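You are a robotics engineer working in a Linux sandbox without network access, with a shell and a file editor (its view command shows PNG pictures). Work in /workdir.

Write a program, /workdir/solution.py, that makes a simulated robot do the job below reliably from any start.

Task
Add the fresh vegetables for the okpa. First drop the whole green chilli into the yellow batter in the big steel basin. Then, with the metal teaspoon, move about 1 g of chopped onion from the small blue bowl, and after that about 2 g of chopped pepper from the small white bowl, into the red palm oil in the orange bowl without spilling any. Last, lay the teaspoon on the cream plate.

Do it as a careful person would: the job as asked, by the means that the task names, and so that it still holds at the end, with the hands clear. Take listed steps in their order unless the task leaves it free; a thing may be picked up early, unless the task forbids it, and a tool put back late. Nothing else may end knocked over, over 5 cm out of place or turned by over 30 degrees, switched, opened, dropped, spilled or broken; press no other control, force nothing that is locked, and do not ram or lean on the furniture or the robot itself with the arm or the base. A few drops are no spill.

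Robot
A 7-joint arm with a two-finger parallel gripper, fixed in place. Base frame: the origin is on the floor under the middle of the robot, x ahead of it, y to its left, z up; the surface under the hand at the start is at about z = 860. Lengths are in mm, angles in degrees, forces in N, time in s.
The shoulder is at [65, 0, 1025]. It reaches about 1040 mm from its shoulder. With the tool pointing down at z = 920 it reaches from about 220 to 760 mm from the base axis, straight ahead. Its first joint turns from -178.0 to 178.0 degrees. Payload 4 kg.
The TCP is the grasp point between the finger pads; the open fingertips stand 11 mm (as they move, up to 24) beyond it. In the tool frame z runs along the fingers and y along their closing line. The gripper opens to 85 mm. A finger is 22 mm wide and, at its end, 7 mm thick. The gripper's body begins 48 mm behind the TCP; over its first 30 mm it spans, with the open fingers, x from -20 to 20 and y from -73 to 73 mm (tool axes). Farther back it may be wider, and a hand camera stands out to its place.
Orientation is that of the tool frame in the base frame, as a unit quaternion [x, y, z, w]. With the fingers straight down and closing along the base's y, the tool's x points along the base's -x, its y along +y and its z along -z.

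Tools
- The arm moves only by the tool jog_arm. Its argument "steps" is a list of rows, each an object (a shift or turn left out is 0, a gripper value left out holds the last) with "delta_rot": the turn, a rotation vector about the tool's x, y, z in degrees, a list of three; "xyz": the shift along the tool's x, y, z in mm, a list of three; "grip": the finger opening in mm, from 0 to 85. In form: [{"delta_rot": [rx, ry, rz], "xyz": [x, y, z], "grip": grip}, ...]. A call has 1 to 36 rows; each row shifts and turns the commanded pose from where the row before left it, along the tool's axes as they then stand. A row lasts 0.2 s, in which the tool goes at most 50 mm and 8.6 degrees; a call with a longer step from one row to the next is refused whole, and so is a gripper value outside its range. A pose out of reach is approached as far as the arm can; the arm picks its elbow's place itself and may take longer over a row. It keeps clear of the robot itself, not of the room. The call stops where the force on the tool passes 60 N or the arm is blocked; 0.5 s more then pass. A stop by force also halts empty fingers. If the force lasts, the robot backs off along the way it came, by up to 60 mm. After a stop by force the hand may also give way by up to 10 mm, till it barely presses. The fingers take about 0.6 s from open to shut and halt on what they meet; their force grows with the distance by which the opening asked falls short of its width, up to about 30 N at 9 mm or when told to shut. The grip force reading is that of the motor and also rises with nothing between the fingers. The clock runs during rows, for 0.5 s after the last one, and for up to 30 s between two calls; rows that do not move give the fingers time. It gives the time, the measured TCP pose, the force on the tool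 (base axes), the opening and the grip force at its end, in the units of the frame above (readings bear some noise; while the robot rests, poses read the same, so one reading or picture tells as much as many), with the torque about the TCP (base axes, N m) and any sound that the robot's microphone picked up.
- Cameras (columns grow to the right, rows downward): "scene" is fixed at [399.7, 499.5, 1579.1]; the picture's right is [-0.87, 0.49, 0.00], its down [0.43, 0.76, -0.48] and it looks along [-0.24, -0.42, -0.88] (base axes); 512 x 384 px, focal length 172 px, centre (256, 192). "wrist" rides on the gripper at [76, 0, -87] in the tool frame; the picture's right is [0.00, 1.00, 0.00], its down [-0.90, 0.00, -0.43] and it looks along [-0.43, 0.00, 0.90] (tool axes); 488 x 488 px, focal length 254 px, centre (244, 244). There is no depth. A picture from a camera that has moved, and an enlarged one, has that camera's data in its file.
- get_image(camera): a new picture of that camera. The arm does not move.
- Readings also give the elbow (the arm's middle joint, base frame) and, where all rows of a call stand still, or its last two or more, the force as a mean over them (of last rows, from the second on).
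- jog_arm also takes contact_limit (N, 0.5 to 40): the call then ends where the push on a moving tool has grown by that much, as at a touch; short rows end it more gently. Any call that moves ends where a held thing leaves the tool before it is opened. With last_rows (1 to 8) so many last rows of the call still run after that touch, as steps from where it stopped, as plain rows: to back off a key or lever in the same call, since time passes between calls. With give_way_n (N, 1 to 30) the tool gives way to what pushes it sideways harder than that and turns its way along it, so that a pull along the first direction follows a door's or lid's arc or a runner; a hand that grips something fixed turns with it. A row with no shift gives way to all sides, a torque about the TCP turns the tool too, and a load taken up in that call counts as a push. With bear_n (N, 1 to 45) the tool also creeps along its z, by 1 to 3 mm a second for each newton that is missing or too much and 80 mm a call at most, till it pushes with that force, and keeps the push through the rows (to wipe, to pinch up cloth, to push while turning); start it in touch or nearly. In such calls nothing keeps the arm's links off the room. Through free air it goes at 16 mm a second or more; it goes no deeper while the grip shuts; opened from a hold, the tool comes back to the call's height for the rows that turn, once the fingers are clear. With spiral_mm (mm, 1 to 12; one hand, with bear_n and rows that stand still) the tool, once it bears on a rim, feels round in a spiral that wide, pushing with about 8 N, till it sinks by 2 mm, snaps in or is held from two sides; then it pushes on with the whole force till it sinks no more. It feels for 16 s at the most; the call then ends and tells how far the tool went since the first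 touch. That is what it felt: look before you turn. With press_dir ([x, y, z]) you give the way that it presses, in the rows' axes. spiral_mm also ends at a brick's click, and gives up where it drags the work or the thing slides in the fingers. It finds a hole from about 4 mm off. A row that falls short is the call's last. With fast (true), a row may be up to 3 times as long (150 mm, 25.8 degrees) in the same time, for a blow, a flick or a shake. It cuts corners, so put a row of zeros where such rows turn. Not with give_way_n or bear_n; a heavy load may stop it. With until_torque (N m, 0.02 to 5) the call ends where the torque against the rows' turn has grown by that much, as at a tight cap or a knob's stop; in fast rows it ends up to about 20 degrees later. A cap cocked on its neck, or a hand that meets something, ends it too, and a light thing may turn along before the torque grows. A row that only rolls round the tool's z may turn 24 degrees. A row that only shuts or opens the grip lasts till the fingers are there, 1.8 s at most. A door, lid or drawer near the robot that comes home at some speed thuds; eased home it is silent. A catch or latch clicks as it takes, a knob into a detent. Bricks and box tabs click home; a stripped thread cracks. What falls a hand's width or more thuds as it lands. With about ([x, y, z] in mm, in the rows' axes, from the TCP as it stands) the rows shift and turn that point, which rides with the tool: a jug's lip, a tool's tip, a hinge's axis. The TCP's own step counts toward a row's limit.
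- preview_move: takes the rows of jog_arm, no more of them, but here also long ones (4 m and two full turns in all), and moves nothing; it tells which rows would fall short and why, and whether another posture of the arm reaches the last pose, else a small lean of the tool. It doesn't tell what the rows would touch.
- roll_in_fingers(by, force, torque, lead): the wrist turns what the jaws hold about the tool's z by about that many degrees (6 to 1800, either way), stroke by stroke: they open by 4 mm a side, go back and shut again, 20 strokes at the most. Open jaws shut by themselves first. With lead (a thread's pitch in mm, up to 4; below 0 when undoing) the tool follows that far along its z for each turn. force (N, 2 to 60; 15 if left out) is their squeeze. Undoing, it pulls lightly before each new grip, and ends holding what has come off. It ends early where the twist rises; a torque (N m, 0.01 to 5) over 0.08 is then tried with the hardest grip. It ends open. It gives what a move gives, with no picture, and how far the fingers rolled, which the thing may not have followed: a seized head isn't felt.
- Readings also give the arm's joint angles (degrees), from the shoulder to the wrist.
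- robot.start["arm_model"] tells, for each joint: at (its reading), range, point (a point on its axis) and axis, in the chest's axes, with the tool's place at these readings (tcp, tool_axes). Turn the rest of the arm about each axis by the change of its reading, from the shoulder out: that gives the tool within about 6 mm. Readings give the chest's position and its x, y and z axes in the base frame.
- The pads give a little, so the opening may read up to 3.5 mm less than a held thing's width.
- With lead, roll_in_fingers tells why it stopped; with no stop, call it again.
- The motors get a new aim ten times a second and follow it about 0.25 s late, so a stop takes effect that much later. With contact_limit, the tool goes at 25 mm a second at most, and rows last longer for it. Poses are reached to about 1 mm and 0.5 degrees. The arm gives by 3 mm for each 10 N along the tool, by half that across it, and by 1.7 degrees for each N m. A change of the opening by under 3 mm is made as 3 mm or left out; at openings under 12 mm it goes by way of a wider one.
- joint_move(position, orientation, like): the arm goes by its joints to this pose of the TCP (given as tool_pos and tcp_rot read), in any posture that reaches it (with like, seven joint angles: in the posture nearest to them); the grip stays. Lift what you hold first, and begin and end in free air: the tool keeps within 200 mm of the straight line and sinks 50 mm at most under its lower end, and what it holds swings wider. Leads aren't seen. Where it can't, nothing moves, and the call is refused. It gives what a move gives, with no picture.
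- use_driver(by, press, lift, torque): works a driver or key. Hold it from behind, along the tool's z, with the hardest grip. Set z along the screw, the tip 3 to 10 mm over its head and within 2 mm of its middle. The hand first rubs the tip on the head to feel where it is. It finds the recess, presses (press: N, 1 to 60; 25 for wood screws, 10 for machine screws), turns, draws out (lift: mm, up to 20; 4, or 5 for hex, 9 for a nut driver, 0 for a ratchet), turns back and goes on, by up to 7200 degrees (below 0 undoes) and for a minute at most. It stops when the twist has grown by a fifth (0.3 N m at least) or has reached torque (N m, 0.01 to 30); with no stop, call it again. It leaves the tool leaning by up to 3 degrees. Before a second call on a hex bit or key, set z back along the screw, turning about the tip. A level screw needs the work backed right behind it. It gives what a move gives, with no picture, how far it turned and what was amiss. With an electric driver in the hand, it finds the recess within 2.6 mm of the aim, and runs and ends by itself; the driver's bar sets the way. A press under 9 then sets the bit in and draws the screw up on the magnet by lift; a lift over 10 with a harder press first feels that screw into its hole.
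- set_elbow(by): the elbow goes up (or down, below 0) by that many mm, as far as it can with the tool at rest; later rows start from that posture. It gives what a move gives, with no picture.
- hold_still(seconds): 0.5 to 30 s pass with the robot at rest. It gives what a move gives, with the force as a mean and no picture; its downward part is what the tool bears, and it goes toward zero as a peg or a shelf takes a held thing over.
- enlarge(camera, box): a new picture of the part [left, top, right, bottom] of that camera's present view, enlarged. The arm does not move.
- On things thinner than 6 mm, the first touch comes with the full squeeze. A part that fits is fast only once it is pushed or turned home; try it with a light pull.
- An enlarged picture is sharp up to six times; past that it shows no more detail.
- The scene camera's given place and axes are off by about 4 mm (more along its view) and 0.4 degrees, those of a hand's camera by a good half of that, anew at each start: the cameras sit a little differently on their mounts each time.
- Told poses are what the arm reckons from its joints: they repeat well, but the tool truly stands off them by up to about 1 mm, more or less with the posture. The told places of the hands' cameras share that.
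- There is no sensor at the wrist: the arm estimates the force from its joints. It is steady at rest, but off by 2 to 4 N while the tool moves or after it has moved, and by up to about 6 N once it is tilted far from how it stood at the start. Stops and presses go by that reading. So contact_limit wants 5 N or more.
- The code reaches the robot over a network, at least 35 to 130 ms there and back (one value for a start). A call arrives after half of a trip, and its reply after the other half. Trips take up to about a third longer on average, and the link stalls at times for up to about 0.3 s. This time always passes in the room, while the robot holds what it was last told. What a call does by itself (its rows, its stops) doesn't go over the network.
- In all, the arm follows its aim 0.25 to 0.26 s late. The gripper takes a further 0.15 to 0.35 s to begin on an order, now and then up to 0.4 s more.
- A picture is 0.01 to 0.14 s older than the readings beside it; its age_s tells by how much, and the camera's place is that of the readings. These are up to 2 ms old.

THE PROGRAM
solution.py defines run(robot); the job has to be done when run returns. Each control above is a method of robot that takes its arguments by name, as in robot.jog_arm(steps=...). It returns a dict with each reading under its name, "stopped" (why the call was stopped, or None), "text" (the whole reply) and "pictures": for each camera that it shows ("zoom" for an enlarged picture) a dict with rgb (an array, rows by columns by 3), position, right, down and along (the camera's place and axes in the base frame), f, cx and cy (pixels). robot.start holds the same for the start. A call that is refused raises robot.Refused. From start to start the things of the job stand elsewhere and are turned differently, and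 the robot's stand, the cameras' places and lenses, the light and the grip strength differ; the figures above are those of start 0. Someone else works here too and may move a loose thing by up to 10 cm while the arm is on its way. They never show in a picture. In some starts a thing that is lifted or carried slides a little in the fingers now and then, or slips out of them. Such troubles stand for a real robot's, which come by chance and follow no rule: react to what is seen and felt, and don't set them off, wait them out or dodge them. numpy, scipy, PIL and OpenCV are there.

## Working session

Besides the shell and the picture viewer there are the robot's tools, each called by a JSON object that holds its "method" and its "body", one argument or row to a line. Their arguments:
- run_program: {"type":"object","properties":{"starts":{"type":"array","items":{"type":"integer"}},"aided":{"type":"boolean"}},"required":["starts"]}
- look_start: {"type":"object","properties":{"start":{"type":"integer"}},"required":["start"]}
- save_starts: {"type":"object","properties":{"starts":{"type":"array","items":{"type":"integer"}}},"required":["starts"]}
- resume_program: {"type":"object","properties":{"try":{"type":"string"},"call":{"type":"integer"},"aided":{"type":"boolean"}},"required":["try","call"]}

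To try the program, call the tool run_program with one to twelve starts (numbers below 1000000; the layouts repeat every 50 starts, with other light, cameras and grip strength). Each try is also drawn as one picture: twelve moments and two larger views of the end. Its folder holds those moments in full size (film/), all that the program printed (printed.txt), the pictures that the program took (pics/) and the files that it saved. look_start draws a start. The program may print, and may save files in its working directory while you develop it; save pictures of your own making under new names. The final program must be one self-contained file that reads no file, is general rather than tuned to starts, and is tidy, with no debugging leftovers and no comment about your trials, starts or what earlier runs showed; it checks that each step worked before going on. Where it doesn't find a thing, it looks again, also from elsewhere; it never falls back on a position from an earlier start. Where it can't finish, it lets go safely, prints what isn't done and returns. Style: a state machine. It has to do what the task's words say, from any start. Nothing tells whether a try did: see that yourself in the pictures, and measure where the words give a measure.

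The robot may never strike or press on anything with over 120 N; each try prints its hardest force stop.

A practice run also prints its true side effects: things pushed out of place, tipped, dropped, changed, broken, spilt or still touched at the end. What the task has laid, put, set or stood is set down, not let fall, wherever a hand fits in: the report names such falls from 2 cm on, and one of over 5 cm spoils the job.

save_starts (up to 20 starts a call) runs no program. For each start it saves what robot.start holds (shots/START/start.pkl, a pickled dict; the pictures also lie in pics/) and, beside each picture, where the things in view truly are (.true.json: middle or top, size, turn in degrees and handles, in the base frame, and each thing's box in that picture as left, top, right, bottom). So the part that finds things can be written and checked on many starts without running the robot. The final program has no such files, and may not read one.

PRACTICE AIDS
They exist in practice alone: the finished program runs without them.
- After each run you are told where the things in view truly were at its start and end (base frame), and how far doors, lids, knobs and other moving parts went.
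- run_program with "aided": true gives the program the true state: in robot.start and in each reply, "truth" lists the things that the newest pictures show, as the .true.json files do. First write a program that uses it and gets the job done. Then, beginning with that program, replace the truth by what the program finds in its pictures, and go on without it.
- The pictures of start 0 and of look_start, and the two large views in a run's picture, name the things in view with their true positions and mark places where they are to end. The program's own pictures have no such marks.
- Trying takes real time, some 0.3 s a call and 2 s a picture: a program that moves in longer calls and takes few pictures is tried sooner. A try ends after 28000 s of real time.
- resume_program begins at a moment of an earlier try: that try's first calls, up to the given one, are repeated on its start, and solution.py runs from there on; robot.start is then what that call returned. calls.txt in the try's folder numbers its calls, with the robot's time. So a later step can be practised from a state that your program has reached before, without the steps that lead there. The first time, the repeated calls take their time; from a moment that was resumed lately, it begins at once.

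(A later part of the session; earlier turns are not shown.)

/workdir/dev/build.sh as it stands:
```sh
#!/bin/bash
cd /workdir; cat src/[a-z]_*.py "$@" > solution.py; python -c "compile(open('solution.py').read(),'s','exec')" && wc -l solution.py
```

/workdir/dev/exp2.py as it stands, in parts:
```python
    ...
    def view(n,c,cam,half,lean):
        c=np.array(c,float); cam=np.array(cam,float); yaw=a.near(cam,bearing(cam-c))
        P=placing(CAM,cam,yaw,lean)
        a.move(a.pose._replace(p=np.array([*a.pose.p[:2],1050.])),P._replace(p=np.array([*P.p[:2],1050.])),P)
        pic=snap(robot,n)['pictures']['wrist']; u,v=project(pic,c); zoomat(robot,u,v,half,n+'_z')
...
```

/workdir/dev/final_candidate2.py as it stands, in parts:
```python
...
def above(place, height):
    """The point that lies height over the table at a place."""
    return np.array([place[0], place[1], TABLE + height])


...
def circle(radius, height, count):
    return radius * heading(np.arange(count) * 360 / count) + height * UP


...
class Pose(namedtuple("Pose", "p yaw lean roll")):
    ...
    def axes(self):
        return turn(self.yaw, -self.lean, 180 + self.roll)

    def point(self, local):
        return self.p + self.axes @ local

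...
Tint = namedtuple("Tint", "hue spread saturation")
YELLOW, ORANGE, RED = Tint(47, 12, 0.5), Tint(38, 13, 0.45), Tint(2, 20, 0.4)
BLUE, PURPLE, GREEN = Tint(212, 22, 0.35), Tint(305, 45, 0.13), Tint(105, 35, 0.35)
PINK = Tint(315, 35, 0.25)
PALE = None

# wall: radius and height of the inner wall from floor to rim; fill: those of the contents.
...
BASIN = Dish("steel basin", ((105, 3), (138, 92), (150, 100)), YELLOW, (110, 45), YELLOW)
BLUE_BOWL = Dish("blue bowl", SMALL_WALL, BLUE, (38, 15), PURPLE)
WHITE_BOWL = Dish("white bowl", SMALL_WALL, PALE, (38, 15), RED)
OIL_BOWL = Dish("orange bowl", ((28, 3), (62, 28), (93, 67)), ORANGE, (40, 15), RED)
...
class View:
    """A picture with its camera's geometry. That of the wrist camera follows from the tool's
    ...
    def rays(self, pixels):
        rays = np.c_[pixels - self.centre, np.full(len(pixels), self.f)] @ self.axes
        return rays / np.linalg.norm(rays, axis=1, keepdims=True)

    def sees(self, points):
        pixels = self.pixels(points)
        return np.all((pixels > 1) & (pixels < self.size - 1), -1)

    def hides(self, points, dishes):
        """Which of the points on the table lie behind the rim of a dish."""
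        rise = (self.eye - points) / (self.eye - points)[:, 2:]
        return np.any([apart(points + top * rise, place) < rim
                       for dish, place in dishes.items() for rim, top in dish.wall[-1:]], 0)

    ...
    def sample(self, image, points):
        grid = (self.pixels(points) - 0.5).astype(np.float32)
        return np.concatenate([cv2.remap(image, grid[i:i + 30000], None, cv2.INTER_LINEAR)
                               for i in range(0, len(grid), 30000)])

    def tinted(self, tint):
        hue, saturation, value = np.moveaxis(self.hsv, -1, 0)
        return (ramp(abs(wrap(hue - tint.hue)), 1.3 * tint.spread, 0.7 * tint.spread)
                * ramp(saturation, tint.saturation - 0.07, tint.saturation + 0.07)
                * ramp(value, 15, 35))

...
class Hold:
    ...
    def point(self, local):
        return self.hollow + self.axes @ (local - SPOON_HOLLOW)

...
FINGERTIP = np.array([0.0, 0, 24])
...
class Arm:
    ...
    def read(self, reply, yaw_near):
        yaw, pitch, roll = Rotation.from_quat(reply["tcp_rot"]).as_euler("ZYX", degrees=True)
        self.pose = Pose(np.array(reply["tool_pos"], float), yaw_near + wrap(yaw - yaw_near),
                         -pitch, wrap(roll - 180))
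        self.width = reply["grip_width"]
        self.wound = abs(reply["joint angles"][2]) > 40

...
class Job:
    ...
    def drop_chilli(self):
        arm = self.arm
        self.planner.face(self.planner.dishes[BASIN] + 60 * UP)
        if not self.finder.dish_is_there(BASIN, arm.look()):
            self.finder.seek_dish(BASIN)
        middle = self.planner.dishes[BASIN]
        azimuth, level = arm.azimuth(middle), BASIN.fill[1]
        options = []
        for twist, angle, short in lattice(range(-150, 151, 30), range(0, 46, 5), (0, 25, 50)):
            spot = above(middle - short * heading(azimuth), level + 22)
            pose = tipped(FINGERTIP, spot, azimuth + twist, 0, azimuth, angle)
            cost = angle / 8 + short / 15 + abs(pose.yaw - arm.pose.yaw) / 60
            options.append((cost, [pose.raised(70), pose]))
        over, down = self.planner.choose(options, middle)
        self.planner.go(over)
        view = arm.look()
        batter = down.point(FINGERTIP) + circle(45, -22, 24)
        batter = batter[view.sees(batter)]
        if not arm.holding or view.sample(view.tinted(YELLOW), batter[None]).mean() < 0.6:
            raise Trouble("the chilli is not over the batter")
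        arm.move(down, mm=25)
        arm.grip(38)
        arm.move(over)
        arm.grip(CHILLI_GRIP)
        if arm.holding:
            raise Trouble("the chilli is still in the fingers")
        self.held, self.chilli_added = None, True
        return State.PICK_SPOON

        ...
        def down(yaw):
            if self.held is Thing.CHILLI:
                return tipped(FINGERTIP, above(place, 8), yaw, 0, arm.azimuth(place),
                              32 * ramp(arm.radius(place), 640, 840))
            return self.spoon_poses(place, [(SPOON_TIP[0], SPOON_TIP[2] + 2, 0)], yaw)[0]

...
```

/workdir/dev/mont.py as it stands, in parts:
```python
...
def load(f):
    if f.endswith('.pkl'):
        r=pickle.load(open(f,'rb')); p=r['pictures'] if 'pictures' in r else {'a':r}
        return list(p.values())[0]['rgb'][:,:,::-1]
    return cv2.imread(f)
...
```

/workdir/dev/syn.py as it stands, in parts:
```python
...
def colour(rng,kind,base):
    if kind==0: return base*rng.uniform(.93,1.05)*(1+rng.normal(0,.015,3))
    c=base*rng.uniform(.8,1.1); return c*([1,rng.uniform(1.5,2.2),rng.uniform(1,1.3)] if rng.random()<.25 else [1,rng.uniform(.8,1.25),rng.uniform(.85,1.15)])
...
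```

View /workdir/dev/m.png

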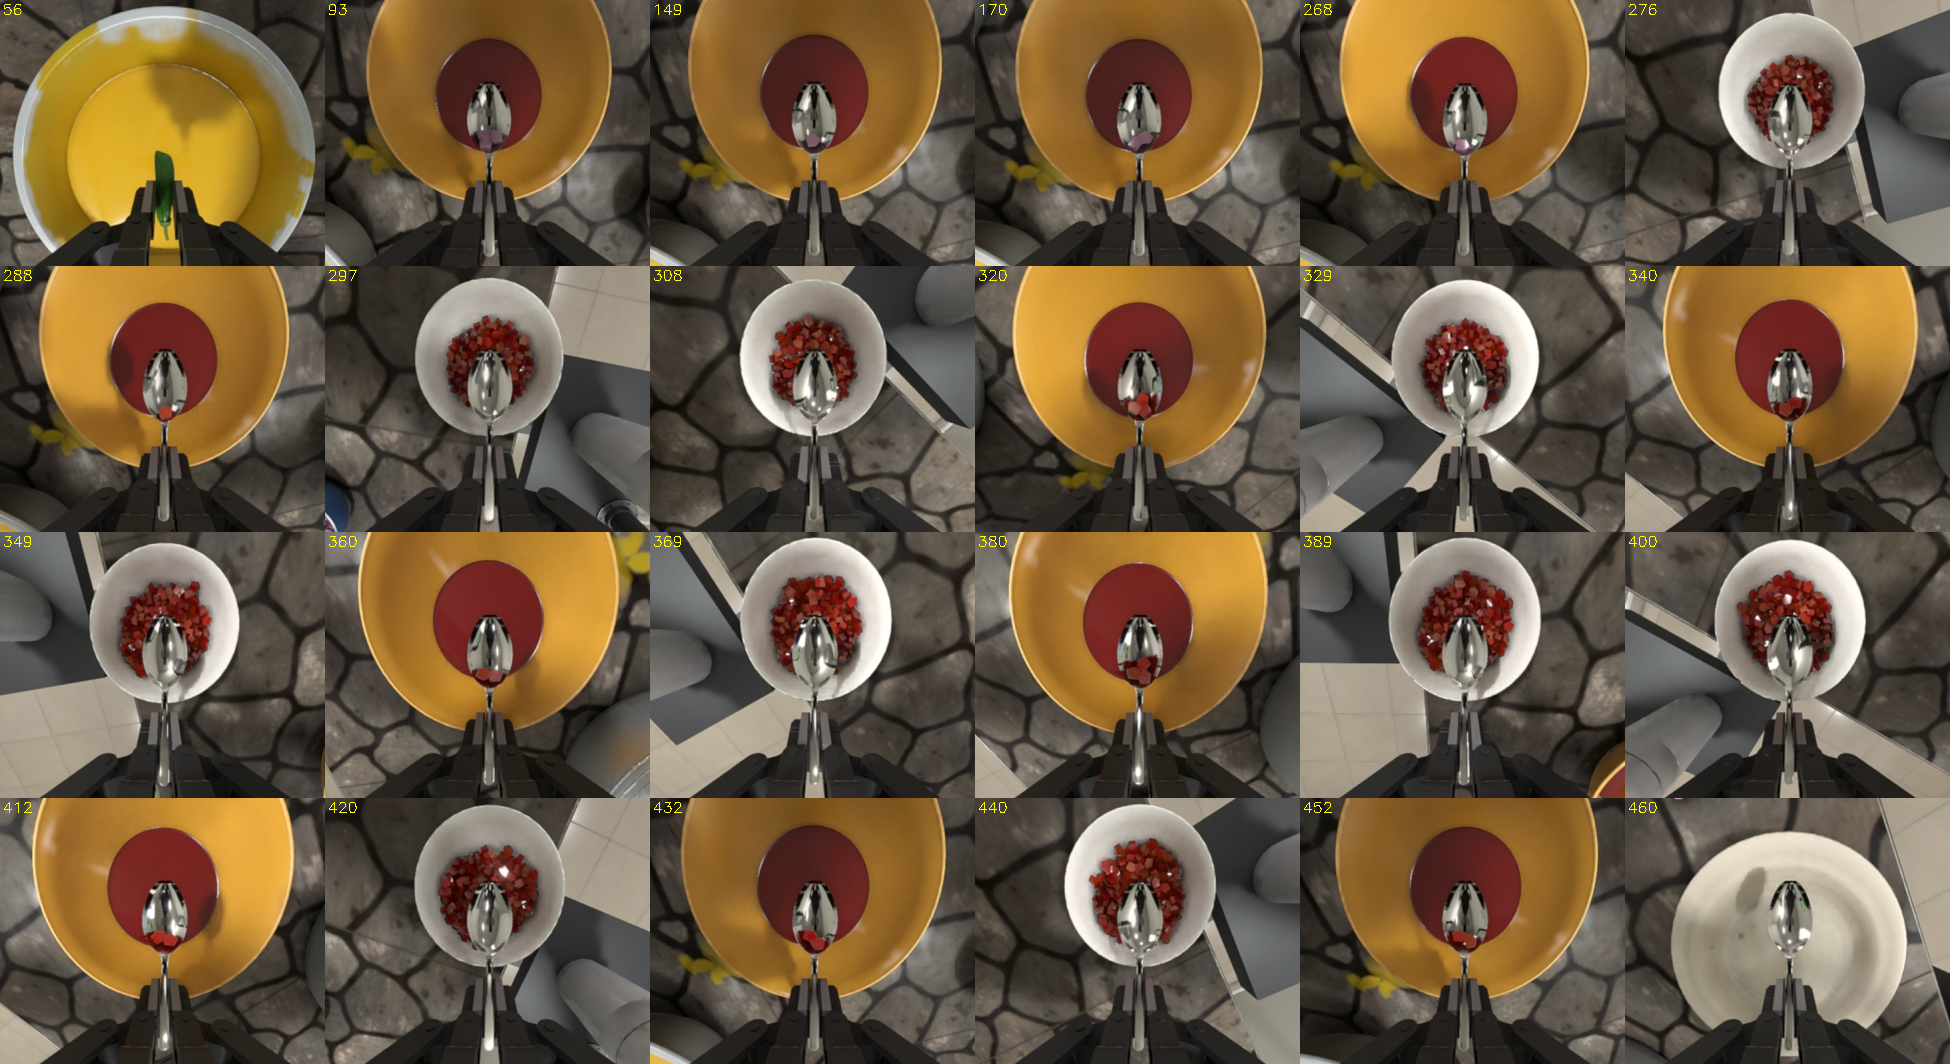

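```bash
cd /workdir; python - <<'E'
import glob
R='/workdir/runs/128_start454846/'
fs=sorted(glob.glob(R+'pics/*.png'),key=lambda f:int(f.split('/')[-1].split('_')[0]))[2:]
calls=[l.split() for l in open(R+'calls.txt')]; pc=[c for c in calls if c[3] in('get_image','enlarge')]
print(len(fs),len(pc)); print(' '.join('%s=%s'%(f.split('/')[-1][:3],c[0]) for f,c in zip(fs,pc) if 'zoom' in f))
E
printf 'def run(robot):\n    robot.hold_still(seconds=1)\n' > solution.py
```

```text
168 168
008=7 012=11 017=15 021=19 028=24 040=34 066=55 085=71 088=74 098=82 107=90 110=93 119=101 123=104 132=112 141=120 144=123 153=131 162=139 166=142 175=150 184=158 187=161 196=169 207=179 210=182 219=190 222=193 231=201 239=209 243=212 251=220 260=228 263=231 272=239 281=247 284=250 292=258 301=266 304=269 313=277 316=280 324=288 333=296 336=299 344=307 353=315 356=318 365=326 373=334 376=337 385=345 393=353 396=356 404=364 408=367 416=375 424=383 428=386 436=394 444=402 447=405 456=413 467=424
```

{"method": "resume_program", "body": {
  "try": "128_start454846",
  "call": 123
}}

```text
start 454846: the program ran to its end; ended at 174 s after 1 calls; force stops 0; side effects: teaspoon is still touched; picture: runs/129_start454846/film.png
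truly, at the start (base frame, mm): chilli pepper middle [756.0, 130.0, 866.0], turned -161.0 degrees; steel basin middle [772.0, -79.0, 910.0], turned -90.0 degrees; teaspoon middle [298.0, -317.0, 867.0], turned 45.0 degrees; blue bowl middle [469.0, 127.0, 884.0], turned 9.0 degrees; orange bowl middle [500.0, -240.0, 893.0], turned -90.0 degrees; white bowl middle [281.0, -78.0, 884.0], turned 83.0 degrees; cream plate middle [366.0, -523.0, 879.0], turned -160.0 degrees
truly, at the end (base frame, mm): steel basin middle [772.0, -79.0, 910.0], turned -90.0 degrees; teaspoon middle [426.0, 145.0, 968.0], turned -23.0 degrees; blue bowl middle [469.0, 127.0, 884.0], turned 9.0 degrees; orange bowl middle [500.0, -240.0, 893.0], turned -90.0 degrees; white bowl middle [281.0, -78.0, 884.0], turned 83.0 degrees; cream plate middle [366.0, -523.0, 879.0], turned -160.0 degrees; top counter drawer middle [476.0, 333.0, 728.0], slid to 0.0 (shut 0.0, open 475.0); wooden stirring stick middle [380.0, 430.0, 866.0], turned -90.0 degrees; small green bowl middle [700.0, 310.0, 878.0], turned -90.0 degrees; wrapped seasoning cube middle [685.0, 395.0, 865.0], turned -78.0 degrees; okpa tin middle [560.0, 520.0, 891.0], turned -90.0 degrees; wrapped seasoning cube middle [705.0, 425.0, 865.0], turned -40.0 degrees; wrapped seasoning cube middle [675.0, 455.0, 865.0], turned -57.0 degrees; wrapped seasoning cube middle [728.0, 402.0, 865.0], turned -9.0 degrees; second counter drawer middle [476.0, 333.0, 596.0], slid to 0.0 (shut 0.0, open 475.0)
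truly, parts that move: top counter drawer slides from 0 (shut) to 475 (open) mm: 0 at the start, 0 to 0 on the way, 0 at the end; left counter cupboard door turns from 0 (shut) to 108 (open) degrees: 0 at the start, 0 to 0 on the way, 0 at the end; second counter drawer slides from 0 (shut) to 475 (open) mm: 0 at the start, 0 to 0 on the way, 0 at the end
```

```bash
cd /workdir; ls runs/128_start454846/film; python - <<'E'
import cv2,glob,numpy as np
fs=sorted(glob.glob('/workdir/runs/128_start454846/film/*.png'))
a,b=cv2.imread(fs[1]),cv2.imread(fs[-1]); print(a.shape)
h,w=a.shape[:2]; box=(slice(int(.4*h),int(.85*h)),slice(int(.28*w),int(.72*w)))
d=np.clip(128+3*(b.astype(int)-a),0,255).astype(np.uint8)
cv2.imwrite('/workdir/dev/m.png',np.hstack([cv2.resize(x[box],(900,690),interpolation=cv2.INTER_CUBIC) for x in (b,d)]))
E
cat > dev/stray.py <<'E'
exec(open('/workdir/dev/load.py').read())
R='/workdir/runs/128_start454846/pics/'
D={BLUE_BOWL:(469,127),OIL_BOWL:(500,-240),WHITE_BOWL:(281,-78),BASIN:(772,-79)}
for f in sorted(glob.glob(R+'*wrist.png')):
    pic=json.load(open(f[:-3]+'json')); pic['rgb']=cv2.imread(f)[...,::-1]; v=View(pic)
    m=((v.tinted(RED)>0.5)|(v.tinted(Tint(318,25,0.25))>0.5))&(v.hsv[...,2]>45)
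    n,lab,st,cen=cv2.connectedComponentsWithStats(m.astype(np.uint8))
    out=[]
    for k in range(1,n):
        if not 4<st[k,4]<200: continue
        r=v.rays(cen[k][None])[0]
        if r[2]>-.2: continue
        p=v.eye+r*(863-v.eye[2])/r[2]
        if v.hides(p[None],{d:above(c,0) for d,c in D.items()})[0] or abs(cen[k][0]-244)<40 and 110<cen[k][1]<260: continue
        if p[0]<680 and -600<p[1]<300: out.append((p[:2].round().astype(int).tolist(),int(st[k,4])))
    if out: print(f[-13:-10],out[:6])
E
python dev/stray.py
```

```text
00_0s.png
01_16s.png
02_56s.png
03_87s.png
04_116s.png
05_148s.png
06_191s.png
07_236s.png
08_295s.png
09_394s.png
10_490s.png
11_598s.png
(400, 640, 3)
300 [([455, 162], 10)]
```

View /workdir/dev/m.png

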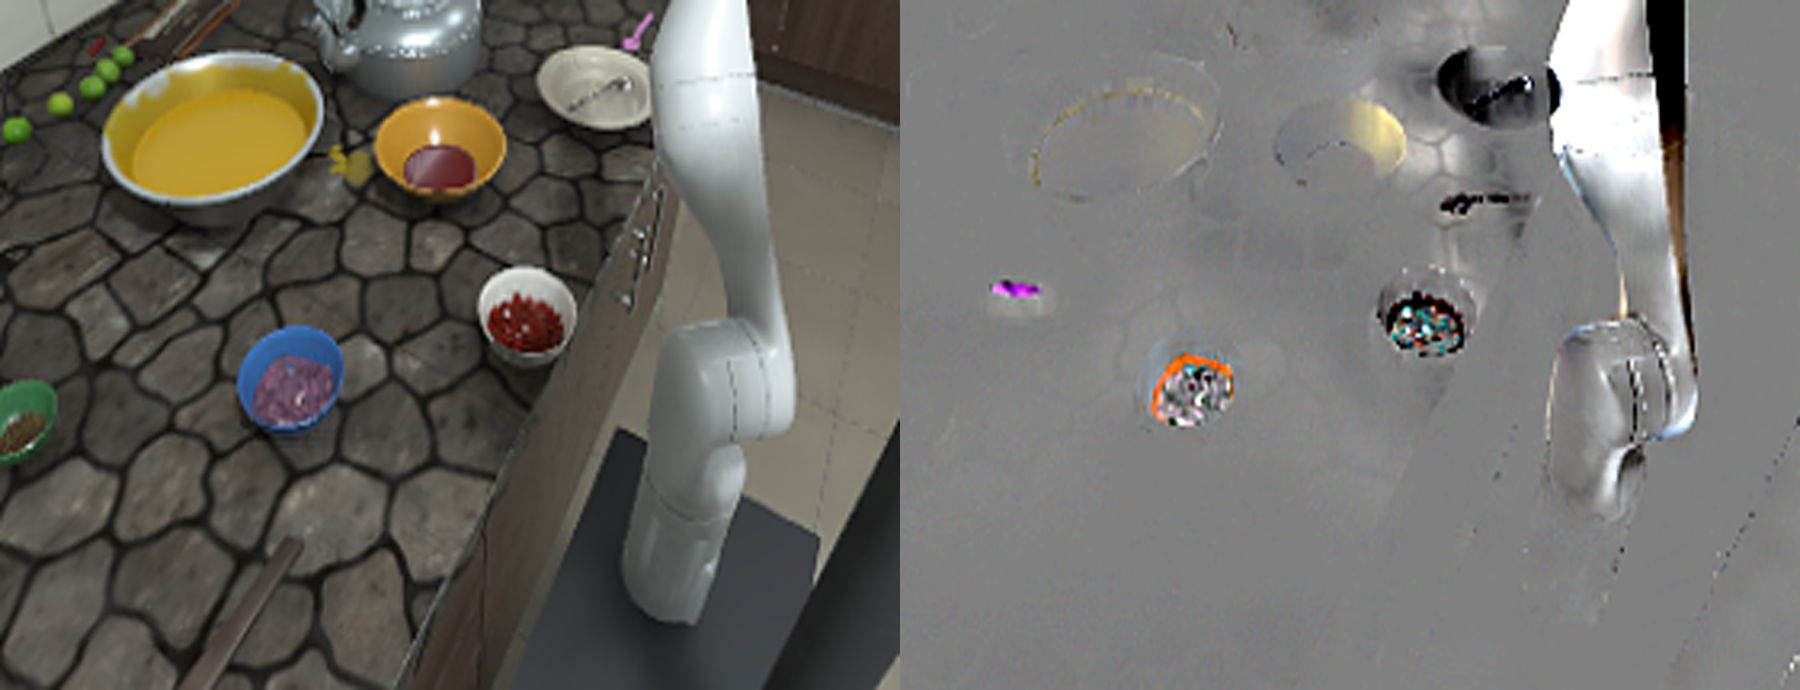

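```bash
cd /workdir; python - <<'E'
p='src/h_job.py'; s=open(p).read()
s=s.replace('''        batter = down.point(FINGERTIP) + circle(45, -22, 24)
        batter = batter[view.sees(batter)]
        if not arm.holding or view.sample(view.tinted(YELLOW), batter[None]).mean() < 0.6:
''','''        below = down.point(FINGERTIP) + circle(45, -22, 24)
        batter = np.maximum(view.tinted(BATTER), view.hsv[..., 2] > GLARE)
        if not arm.holding or view.sample(batter, below[view.sees(below)][None]).mean() < 0.6:
''')
open(p,'w').write(s)
p='src/b_things.py'; s=open(p).read()
s=s.replace('''PINK = Tint(315, 35, 0.25)
PALE = None
''','''PINK, BATTER = Tint(315, 35, 0.25), Tint(52, 26, 0.3)
PALE = None
# A pixel brighter than this is overexposed and has lost its colour.
GLARE = 240
''')
open(p,'w').write(s)
E
cat > dev/r4.py <<'E'
exec(open('/workdir/dev/load.py').read())
import re
for R in sorted(glob.glob('/workdir/runs/12[48]_start*')):
    best=[]
    for f in sorted(glob.glob(R+'/pics/0[3-9]*wrist.png'))[:8]:
        pic=json.load(open(f[:-3]+'json')); pic['rgb']=cv2.imread(f)[...,::-1]; v=View(pic)
        b=np.maximum(v.tinted(BATTER), v.hsv[..., 2] > GLARE); assert b.dtype==np.float32
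        pts=v.eye+200*v.axes[2]+45*np.array([np.cos(a)*v.axes[0]+np.sin(a)*v.axes[1] for a in np.linspace(np.pi*1.05,np.pi*1.95,12)])
        best.append((round(float(v.sample(b,pts[None]).mean()),2),round(float(v.sample(v.tinted(YELLOW),pts[None]).mean()),2)))
    print(R[-14:],best[:4])
E
python dev/r4.py; dev/build.sh; awk 'length>100' solution.py | wc -l; cp solution.py dev/final_candidate3.py; diff dev/final_candidate2.py solution.py; python -c "
import random; print([50*random.randrange(20,19000)+k for k in random.sample(range(50),10)])"
```

```text
ns/124_start35 [(0.0, 0.0), (1.0, 1.0), (1.0, 1.0), (0.0, 0.0)]
ns/124_start36 [(0.0, 0.0), (1.0, 1.0), (1.0, 1.0), (0.0, 0.0)]
ns/124_start37 [(0.0, 0.0), (0.5, 0.5), (1.0, 1.0), (0.06, 0.0)]
ns/124_start38 [(0.0, 0.0), (0.67, 0.65), (1.0, 1.0), (0.0, 0.0)]
ns/124_start39 [(0.0, 0.0), (0.67, 0.67), (1.0, 1.0), (0.08, 0.01)]
ns/124_start40 [(0.43, 0.0), (0.41, 0.0), (0.07, 0.0), (0.09, 0.0)]
ns/124_start41 [(0.0, 0.0), (1.0, 1.0), (1.0, 1.0), (0.02, 0.0)]
ns/124_start42 [(0.0, 0.0), (0.75, 0.75), (1.0, 1.0), (0.04, 0.0)]
ns/124_start43 [(0.0, 0.0), (0.75, 0.75), (1.0, 1.0), (0.0, 0.0)]
ns/124_start44 [(0.0, 0.0), (0.17, 0.17), (1.0, 1.0), (0.0, 0.0)]
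s/128_start190 [(0.24, 0.0), (0.75, 0.75), (1.0, 1.0), (0.08, 0.0)]
ns/128_start45 [(0.0, 0.0), (0.95, 0.92), (1.0, 1.0), (0.08, 0.05)]
28_start454846 [(0.02, 0.0), (1.0, 1.0), (1.0, 1.0), (0.07, 0.0)]
ns/128_start46 [(0.13, 0.0), (1.0, 1.0), (1.0, 1.0), (0.02, 0.0)]
28_start463867 [(0.11, 0.0), (0.19, 0.17), (1.0, 1.0), (0.06, 0.0)]
ns/128_start47 [(0.0, 0.0), (1.0, 0.24), (1.0, 0.4), (1.0, 0.25)]
ns/128_start48 [(0.07, 0.0), (1.0, 1.0), (1.0, 1.0), (0.01, 0.0)]
ns/128_start49 [(0.05, 0.0), (0.69, 0.67), (1.0, 1.0), (0.07, 0.01)]
128_start57678 [(0.0, 0.0), (0.42, 0.42), (1.0, 1.0), (0.0, 0.0)]
28_start788191 [(0.0, 0.0), (1.0, 1.0), (1.0, 1.0), (0.02, 0.0)]
1835 solution.py
0
115c115
< PINK = Tint(315, 35, 0.25)
---
> PINK, BATTER = Tint(315, 35, 0.25), Tint(52, 26, 0.3)
116a117,118
> # A pixel brighter than this is overexposed and has lost its colour.
> GLARE = 240
1182,1184c1184,1186
<         batter = down.point(FINGERTIP) + circle(45, -22, 24)
<         batter = batter[view.sees(batter)]
<         if not arm.holding or view.sample(view.tinted(YELLOW), batter[None]).mean() < 0.6:
---
>         below = down.point(FINGERTIP) + circle(45, -22, 24)
>         batter = np.maximum(view.tinted(BATTER), view.hsv[..., 2] > GLARE)
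>         if not arm.holding or view.sample(batter, below[view.sees(below)][None]).mean() < 0.6:
[724004, 30603, 734985, 67608, 861272, 387130, 942477, 782812, 893282, 627497]
```

{"method": "run_program", "body": {
  "starts": [47,724004,30603,734985,67608,861272,387130,942477,782812,893282,627497]
}}

```text
start 47: the program ran to its end; ended at 451 s after 322 calls; force stops 0; side effects: none; picture: runs/130_start47/film.png
truly, at the start (base frame, mm): chilli pepper middle [366.0, 628.0, 866.0], turned -155.0 degrees; steel basin middle [637.0, 526.0, 910.0], turned -45.0 degrees; teaspoon middle [288.0, 221.0, 867.0], turned 9.0 degrees; blue bowl middle [187.0, 339.0, 884.0], turned 29.0 degrees; orange bowl middle [559.0, 219.0, 893.0], turned -45.0 degrees; white bowl middle [459.0, 368.0, 884.0], turned 124.0 degrees; cream plate middle [641.0, -113.0, 879.0], turned 52.0 degrees
truly, at the end (base frame, mm): steel basin middle [637.0, 526.0, 910.0], turned -45.0 degrees; teaspoon middle [640.0, -111.0, 876.0], turned -60.0 degrees; blue bowl middle [187.0, 339.0, 884.0], turned 29.0 degrees; orange bowl middle [559.0, 219.0, 893.0], turned -45.0 degrees; white bowl middle [460.0, 367.0, 884.0], turned 125.0 degrees; cream plate middle [641.0, -113.0, 879.0], turned 52.0 degrees; pink spoon middle [824.0, -230.0, 867.0], turned -45.0 degrees; kettle lid middle [854.0, 203.0, 1004.0], turned 116.0 degrees; aluminium kettle middle [836.0, 239.0, 986.0], turned 116.0 degrees
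truly, parts that move: blender speed dial turns from 0 (shut) to 80 (open) degrees: 0 at the start, 0 to 0 on the way, 0 at the end
onion: about 1.01 g of 1 g in the oil
pepper: about 1.97 g of 2 g in the oil
Done.

start 724004: the program ran to its end; ended at 493 s after 359 calls; force stops 0; side effects: none; picture: runs/130_start724004/film.png
truly, at the start (base frame, mm): chilli pepper middle [449.0, 601.0, 866.0], turned -51.0 degrees; steel basin middle [672.0, 491.0, 910.0], turned -45.0 degrees; teaspoon middle [347.0, 168.0, 867.0], turned -41.0 degrees; blue bowl middle [336.0, 404.0, 884.0], turned -122.0 degrees; orange bowl middle [594.0, 184.0, 893.0], turned -45.0 degrees; white bowl middle [450.0, 304.0, 884.0], turned -143.0 degrees; cream plate middle [691.0, -111.0, 879.0], turned 97.0 degrees; wooden stirring stick middle [35.0, 573.0, 866.0], turned -45.0 degrees
truly, at the end (base frame, mm): steel basin middle [672.0, 491.0, 910.0], turned -45.0 degrees; teaspoon middle [691.0, -111.0, 876.0], turned -60.0 degrees; blue bowl middle [336.0, 404.0, 884.0], turned -122.0 degrees; orange bowl middle [594.0, 184.0, 893.0], turned -45.0 degrees; white bowl middle [450.0, 304.0, 884.0], turned -143.0 degrees; cream plate middle [691.0, -111.0, 879.0], turned 97.0 degrees; kettle lid middle [889.0, 167.0, 1004.0], turned 116.0 degrees; pink spoon middle [859.0, -265.0, 867.0], turned -45.0 degrees; aluminium kettle middle [871.0, 204.0, 986.0], turned 116.0 degrees
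truly, parts that move: blender speed dial turns from 0 (shut) to 80 (open) degrees: 0 at the start, 0 to 0 on the way, 0 at the end
PICK_SPOON: the teaspoon is no longer under the fingers
onion: about 1.01 g of 1 g in the oil
pepper: about 1.97 g of 2 g in the oil
Done.

start 30603: the program ran to its end; ended at 464 s after 328 calls; force stops 0; side effects: none; picture: runs/130_start30603/film.png
truly, at the start (base frame, mm): chilli pepper middle [305.0, 367.0, 866.0], turned -62.0 degrees; steel basin middle [672.0, 491.0, 910.0], turned -45.0 degrees; teaspoon middle [515.0, 8.0, 867.0], turned -125.0 degrees; blue bowl middle [261.0, 533.0, 884.0], turned 135.0 degrees; orange bowl middle [594.0, 184.0, 893.0], turned -45.0 degrees; white bowl middle [421.0, 289.0, 884.0], turned 43.0 degrees; cream plate middle [677.0, -109.0, 879.0], turned 150.0 degrees
truly, at the end (base frame, mm): steel basin middle [672.0, 491.0, 910.0], turned -45.0 degrees; teaspoon middle [677.0, -108.0, 877.0], turned -58.0 degrees; blue bowl middle [262.0, 533.0, 884.0], turned 135.0 degrees; orange bowl middle [594.0, 184.0, 893.0], turned -45.0 degrees; white bowl middle [421.0, 289.0, 884.0], turned 43.0 degrees; cream plate middle [677.0, -109.0, 879.0], turned 150.0 degrees; kettle lid middle [889.0, 167.0, 1004.0], turned 116.0 degrees; aluminium kettle middle [871.0, 204.0, 986.0], turned 116.0 degrees; pink spoon middle [859.0, -265.0, 867.0], turned -45.0 degrees
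truly, parts that move: blender speed dial turns from 0 (shut) to 80 (open) degrees: 0 at the start, 0 to 0 on the way, 0 at the end
PICK_SPOON: the teaspoon is no longer under the fingers
onion: about 1.01 g of 1 g in the oil
pepper: about 2.09 g of 2 g in the oil
Done.

start 734985: the program ran to its end; ended at 725 s after 526 calls; force stops 0; side effects: none; picture: runs/130_start734985/film.png
truly, at the start (base frame, mm): chilli pepper middle [579.0, 210.0, 866.0], turned 127.0 degrees; steel basin middle [819.0, 37.0, 910.0], turned 158.0 degrees; teaspoon middle [288.0, -124.0, 867.0], turned 110.0 degrees; blue bowl middle [352.0, 130.0, 884.0], turned 67.0 degrees; orange bowl middle [500.0, -240.0, 893.0], turned -90.0 degrees; white bowl middle [444.0, -43.0, 884.0], turned 86.0 degrees; cream plate middle [351.0, -487.0, 879.0], turned 62.0 degrees
truly, at the end (base frame, mm): steel basin middle [819.0, 37.0, 910.0], turned 158.0 degrees; teaspoon middle [351.0, -488.0, 877.0], turned -97.0 degrees; orange bowl middle [500.0, -240.0, 893.0], turned -90.0 degrees; white bowl middle [444.0, -43.0, 884.0], turned 86.0 degrees; cream plate middle [351.0, -487.0, 879.0], turned 62.0 degrees; kettle lid middle [697.0, -461.0, 1004.0], turned 71.0 degrees; aluminium kettle middle [710.0, -422.0, 986.0], turned 71.0 degrees; pink spoon middle [370.0, -745.0, 867.0], turned -90.0 degrees
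truly, parts that move: blender speed dial turns from 0 (shut) to 80 (open) degrees: 0 at the start, 0 to 0 on the way, 0 at the end
PICK_SPOON: the teaspoon is no longer under the fingers
PICK_SPOON: stopped in row 6: the held thing left the tool; the commanded pose is now the measured one
onion: about 1.01 g of 1 g in the oil
pepper: about 1.97 g of 2 g in the oil
Done.

start 67608: the program ran to its end; ended at 521 s after 360 calls; force stops 0; side effects: none; picture: runs/130_start67608/film.png
truly, at the start (base frame, mm): chilli pepper middle [162.0, 528.0, 866.0], turned 125.0 degrees; steel basin middle [579.0, 657.0, 910.0], turned -40.0 degrees; teaspoon middle [237.0, 288.0, 867.0], turned -43.0 degrees; blue bowl middle [284.0, 469.0, 884.0], turned -122.0 degrees; orange bowl middle [559.0, 219.0, 893.0], turned -45.0 degrees; white bowl middle [408.0, 322.0, 884.0], turned 149.0 degrees; cream plate middle [660.0, -36.0, 879.0], turned -141.0 degrees
truly, at the end (base frame, mm): steel basin middle [579.0, 657.0, 910.0], turned -40.0 degrees; teaspoon middle [660.0, -37.0, 876.0], turned -73.0 degrees; blue bowl middle [284.0, 471.0, 884.0], turned -123.0 degrees; orange bowl middle [559.0, 219.0, 893.0], turned -45.0 degrees; white bowl middle [408.0, 322.0, 884.0], turned 149.0 degrees; cream plate middle [660.0, -36.0, 879.0], turned -141.0 degrees; kettle lid middle [854.0, 202.0, 1004.0], turned 116.0 degrees; aluminium kettle middle [836.0, 239.0, 986.0], turned 116.0 degrees; pink spoon middle [824.0, -230.0, 867.0], turned -45.0 degrees
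truly, parts that move: top counter drawer slides from 0 (shut) to 475 (open) mm: 0 at the start, 0 to 0 on the way, 0 at the end; second counter drawer slides from 0 (shut) to 475 (open) mm: 0 at the start, 0 to 0 on the way, 0 at the end
PICK_SPOON: the teaspoon is no longer under the fingers
onion: about 1.01 g of 1 g in the oil
pepper: about 1.97 g of 2 g in the oil
Done.

start 861272: the program ran to its end; ended at 616 s after 532 calls; force stops 0; side effects: none; picture: runs/130_start861272/film.png
truly, at the start (base frame, mm): chilli pepper middle [394.0, 684.0, 866.0], turned -168.0 degrees; steel basin middle [637.0, 597.0, 910.0], turned -45.0 degrees; teaspoon middle [274.0, 299.0, 867.0], turned 83.0 degrees; blue bowl middle [225.0, 467.0, 884.0], turned 83.0 degrees; orange bowl middle [558.0, 290.0, 893.0], turned -45.0 degrees; white bowl middle [407.0, 403.0, 884.0], turned -131.0 degrees; cream plate middle [645.0, -44.0, 879.0], turned 37.0 degrees
truly, at the end (base frame, mm): steel basin middle [637.0, 597.0, 910.0], turned -45.0 degrees; teaspoon middle [222.0, 250.0, 858.0], turned 53.0 degrees; blue bowl middle [225.0, 467.0, 884.0], turned 83.0 degrees; orange bowl middle [558.0, 290.0, 893.0], turned -45.0 degrees; white bowl middle [407.0, 403.0, 884.0], turned -131.0 degrees; cream plate middle [645.0, -44.0, 879.0], turned 37.0 degrees
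PICK_SPOON: stopped in row 7: the held thing left the tool; the commanded pose is now the measured one
PICK_SPOON: the fingers missed the teaspoon's handle
PICK_SPOON: the fingers missed the teaspoon's handle
PICK_SPOON: the fingers missed the teaspoon's handle
PICK_SPOON: the fingers missed the teaspoon's handle
PICK_SPOON: the fingers missed the teaspoon's handle
PICK_SPOON: the fingers missed the teaspoon's handle
PICK_SPOON: the fingers missed the teaspoon's handle
PICK_SPOON: the fingers missed the teaspoon's handle
PICK_SPOON: the fingers missed the teaspoon's handle
PICK_SPOON: the fingers missed the teaspoon's handle
PICK_SPOON: the fingers missed the teaspoon's handle
PICK_SPOON: the fingers missed the teaspoon's handle
PICK_SPOON: the fingers missed the teaspoon's handle
PICK_SPOON: the fingers missed the teaspoon's handle
PICK_SPOON: the fingers missed the teaspoon's handle
PICK_SPOON: the fingers missed the teaspoon's handle
PICK_SPOON: the fingers missed the teaspoon's handle
PICK_SPOON: the fingers missed the teaspoon's handle
PICK_SPOON: the fingers missed the teaspoon's handle
PICK_SPOON: the fingers missed the teaspoon's handle
PICK_SPOON: the fingers missed the teaspoon's handle
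PICK_SPOON: the fingers missed the teaspoon's handle
PICK_SPOON: the fingers missed the teaspoon's handle
PICK_SPOON: the fingers missed the teaspoon's handle
onion: about 0.00 g of 1 g in the oil
pepper: about 0.00 g of 2 g in the oil
Not done: the onion is not all in the oil; the pepper is not all in the oil; the teaspoon was not seen on the plate

start 387130: the program ran to its end; ended at 559 s after 396 calls; force stops 0; side effects: none; picture: runs/130_start387130/film.png
truly, at the start (base frame, mm): chilli pepper middle [481.0, 248.0, 866.0], turned 166.0 degrees; steel basin middle [808.0, 28.0, 910.0], turned -73.0 degrees; teaspoon middle [327.0, -24.0, 867.0], turned 179.0 degrees; blue bowl middle [279.0, 66.0, 884.0], turned -92.0 degrees; orange bowl middle [450.0, -240.0, 893.0], turned -90.0 degrees; white bowl middle [495.0, -45.0, 884.0], turned 88.0 degrees; cream plate middle [296.0, -512.0, 879.0], turned 139.0 degrees
truly, at the end (base frame, mm): steel basin middle [808.0, 28.0, 910.0], turned -73.0 degrees; teaspoon middle [296.0, -510.0, 876.0], turned -108.0 degrees; blue bowl middle [282.0, 64.0, 884.0], turned -92.0 degrees; orange bowl middle [450.0, -240.0, 893.0], turned -90.0 degrees; white bowl middle [496.0, -45.0, 884.0], turned 88.0 degrees; cream plate middle [296.0, -512.0, 879.0], turned 139.0 degrees; kettle lid middle [647.0, -461.0, 1004.0], turned 71.0 degrees; pink spoon middle [320.0, -745.0, 867.0], turned -90.0 degrees; aluminium kettle middle [660.0, -422.0, 986.0], turned 71.0 degrees
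truly, parts that move: top counter drawer slides from 0 (shut) to 475 (open) mm: 0 at the start, 0 to 0 on the way, 0 at the end; second counter drawer slides from 0 (shut) to 475 (open) mm: 0 at the start, 0 to 0 on the way, 0 at the end; left counter cupboard door turns from 0 (shut) to 108 (open) degrees: 0 at the start, 0 to 0 on the way, 0 at the end
PICK_SPOON: the teaspoon is no longer under the fingers
onion: about 1.01 g of 1 g in the oil
pepper: about 2.09 g of 2 g in the oil
Done.

start 942477: the program ran to its end; ended at 503 s after 333 calls; force stops 0; side effects: none; picture: runs/130_start942477/film.png
truly, at the start (base frame, mm): chilli pepper middle [339.0, 712.0, 866.0], turned 126.0 degrees; steel basin middle [630.0, 624.0, 910.0], turned 48.0 degrees; teaspoon middle [258.0, 264.0, 867.0], turned 125.0 degrees; blue bowl middle [217.0, 593.0, 884.0], turned 33.0 degrees; orange bowl middle [523.0, 255.0, 893.0], turned -45.0 degrees; white bowl middle [394.0, 405.0, 884.0], turned -36.0 degrees; cream plate middle [586.0, -68.0, 879.0], turned 45.0 degrees
truly, at the end (base frame, mm): steel basin middle [630.0, 624.0, 910.0], turned 48.0 degrees; teaspoon middle [585.0, -66.0, 876.0], turned -45.0 degrees; blue bowl middle [216.0, 594.0, 884.0], turned 34.0 degrees; orange bowl middle [523.0, 255.0, 893.0], turned -45.0 degrees; white bowl middle [394.0, 405.0, 884.0], turned -36.0 degrees; cream plate middle [586.0, -68.0, 879.0], turned 45.0 degrees; pink spoon middle [789.0, -194.0, 867.0], turned -45.0 degrees; kettle lid middle [819.0, 238.0, 1004.0], turned 116.0 degrees
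truly, parts that move: blender speed dial turns from 0 (shut) to 80 (open) degrees: 0 at the start, 0 to 0 on the way, 0 at the end
onion: about 1.01 g of 1 g in the oil
pepper: about 2.09 g of 2 g in the oil
Done.

start 782812: the program ran to its end; ended at 628 s after 441 calls; force stops 0; side effects: none; picture: runs/130_start782812/film.png
truly, at the start (base frame, mm): chilli pepper middle [137.0, 652.0, 866.0], turned 42.0 degrees; steel basin middle [595.0, 690.0, 910.0], turned 125.0 degrees; teaspoon middle [208.0, 332.0, 867.0], turned -129.0 degrees; blue bowl middle [311.0, 521.0, 884.0], turned 44.0 degrees; orange bowl middle [523.0, 255.0, 893.0], turned -45.0 degrees; white bowl middle [396.0, 396.0, 884.0], turned -45.0 degrees; cream plate middle [595.0, -29.0, 879.0], turned -75.0 degrees
truly, at the end (base frame, mm): steel basin middle [595.0, 690.0, 910.0], turned 125.0 degrees; teaspoon middle [595.0, -30.0, 878.0], turned -43.0 degrees; blue bowl middle [312.0, 520.0, 884.0], turned 44.0 degrees; orange bowl middle [523.0, 255.0, 893.0], turned -45.0 degrees; white bowl middle [396.0, 396.0, 884.0], turned -45.0 degrees; cream plate middle [594.0, -28.0, 879.0], turned -75.0 degrees; kettle lid middle [819.0, 238.0, 1004.0], turned 116.0 degrees; aluminium kettle middle [801.0, 275.0, 986.0], turned 116.0 degrees; pink spoon middle [789.0, -194.0, 867.0], turned -45.0 degrees
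PICK_SPOON: the teaspoon is no longer under the fingers
PICK_SPOON: stopped in row 6: the held thing left the tool; the commanded pose is now the measured one
onion: about 1.01 g of 1 g in the oil
pepper: about 1.97 g of 2 g in the oil
Done.

start 893282: the program ran to its end; ended at 456 s after 311 calls; force stops 0; side effects: none; picture: runs/130_start893282/film.png
truly, at the start (base frame, mm): chilli pepper middle [155.0, 641.0, 866.0], turned -36.0 degrees; steel basin middle [609.0, 656.0, 910.0], turned -57.0 degrees; teaspoon middle [231.0, 264.0, 867.0], turned 133.0 degrees; blue bowl middle [266.0, 488.0, 884.0], turned 41.0 degrees; orange bowl middle [523.0, 255.0, 893.0], turned -45.0 degrees; white bowl middle [375.0, 376.0, 884.0], turned 56.0 degrees; cream plate middle [617.0, 8.0, 879.0], turned 115.0 degrees
truly, at the end (base frame, mm): steel basin middle [609.0, 656.0, 910.0], turned -57.0 degrees; teaspoon middle [615.0, 11.0, 877.0], turned -46.0 degrees; blue bowl middle [266.0, 488.0, 884.0], turned 41.0 degrees; orange bowl middle [523.0, 255.0, 893.0], turned -45.0 degrees; white bowl middle [375.0, 377.0, 884.0], turned 56.0 degrees; cream plate middle [617.0, 9.0, 879.0], turned 116.0 degrees; kettle lid middle [819.0, 238.0, 1004.0], turned 116.0 degrees; aluminium kettle middle [801.0, 275.0, 986.0], turned 116.0 degrees; pink spoon middle [789.0, -194.0, 867.0], turned -45.0 degrees
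onion: about 1.01 g of 1 g in the oil
pepper: about 1.97 g of 2 g in the oil
Done.

start 627497: the program ran to its end; ended at 906 s after 692 calls; force stops 0; side effects: none; picture: runs/130_start627497/film.png
truly, at the start (base frame, mm): chilli pepper middle [366.0, 628.0, 866.0], turned -155.0 degrees; steel basin middle [637.0, 526.0, 910.0], turned -45.0 degrees; teaspoon middle [288.0, 221.0, 867.0], turned 9.0 degrees; blue bowl middle [187.0, 339.0, 884.0], turned 29.0 degrees; orange bowl middle [559.0, 219.0, 893.0], turned -45.0 degrees; white bowl middle [459.0, 368.0, 884.0], turned 124.0 degrees; cream plate middle [641.0, -113.0, 879.0], turned 52.0 degrees
truly, at the end (base frame, mm): steel basin middle [637.0, 526.0, 910.0], turned -45.0 degrees; teaspoon middle [641.0, -114.0, 876.0], turned -60.0 degrees; blue bowl middle [187.0, 339.0, 884.0], turned 29.0 degrees; orange bowl middle [559.0, 219.0, 893.0], turned -45.0 degrees; white bowl middle [460.0, 365.0, 884.0], turned 123.0 degrees; cream plate middle [641.0, -113.0, 879.0], turned 52.0 degrees; pink spoon middle [824.0, -230.0, 867.0], turned -45.0 degrees; kettle lid middle [854.0, 203.0, 1004.0], turned 116.0 degrees; aluminium kettle middle [836.0, 239.0, 986.0], turned 116.0 degrees
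truly, parts that move: blender speed dial turns from 0 (shut) to 80 (open) degrees: 0 at the start, 0 to 0 on the way, 0 at the end; left counter cupboard door turns from 0 (shut) to 108 (open) degrees: 0 at the start, 0 to 0 on the way, 0 at the end
PICK_SPOON: stopped in row 6: the held thing left the tool; the commanded pose is now the measured one
onion: about 1.01 g of 1 g in the oil
pepper: about 2.09 g of 2 g in the oil
Done.
```

```bash
cd /workdir; ls runs/130_start861272/pics | grep png | head -60 | tr '\n' ' '; python - <<'E'
import cv2,glob,numpy as np,json
R='/workdir/runs/130_start861272/pics/'
fs=sorted(glob.glob(R+'*.png'),key=lambda f:int(f.split('/')[-1].split('_')[0]))
fs=[f for f in fs if int(f.split('/')[-1].split('_')[0])>55]
T=[]
for f in fs[:14]+fs[-4:]:
    im=cv2.resize(cv2.imread(f),(320,320),interpolation=cv2.INTER_AREA)
    cv2.putText(im,f.split('/')[-1][:8],(2,14),0,.5,(0,255,255),1); T.append(im)
cv2.imwrite('/workdir/dev/m.png',np.vstack([np.hstack(T[i:i+6]) for i in range(0,len(T),6)]))
E
```

```text
000_scene.png 000_wrist.png 001_scene.png 007_wrist.png 008_zoom.png 012_wrist.png 013_zoom.png 016_wrist.png 017_zoom.png 021_wrist.png 022_zoom.png 023_scene.png 028_zoom.png 033_wrist.png 040_wrist.png 044_wrist.png 054_zoom.png 058_wrist.png 071_zoom.png 075_wrist.png 076_zoom.png 079_wrist.png 080_zoom.png 084_zoom.png 088_zoom.png 096_zoom.png 100_zoom.png 115_zoom.png 123_zoom.png 126_zoom.png 131_wrist.png 143_zoom.png 147_wrist.png 159_zoom.png 164_wrist.png 176_zoom.png 180_wrist.png 192_zoom.png 197_wrist.png 208_zoom.png 213_wrist.png 224_zoom.png 227_wrist.png 228_zoom.png 231_wrist.png 232_zoom.png 236_zoom.png 240_wrist.png 251_zoom.png 255_wrist.png 266_zoom.png 270_wrist.png 281_zoom.png 285_wrist.png 296_zoom.png 300_wrist.png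 311_zoom.png 315_wrist.png 326_zoom.png 330_wrist.png 
```

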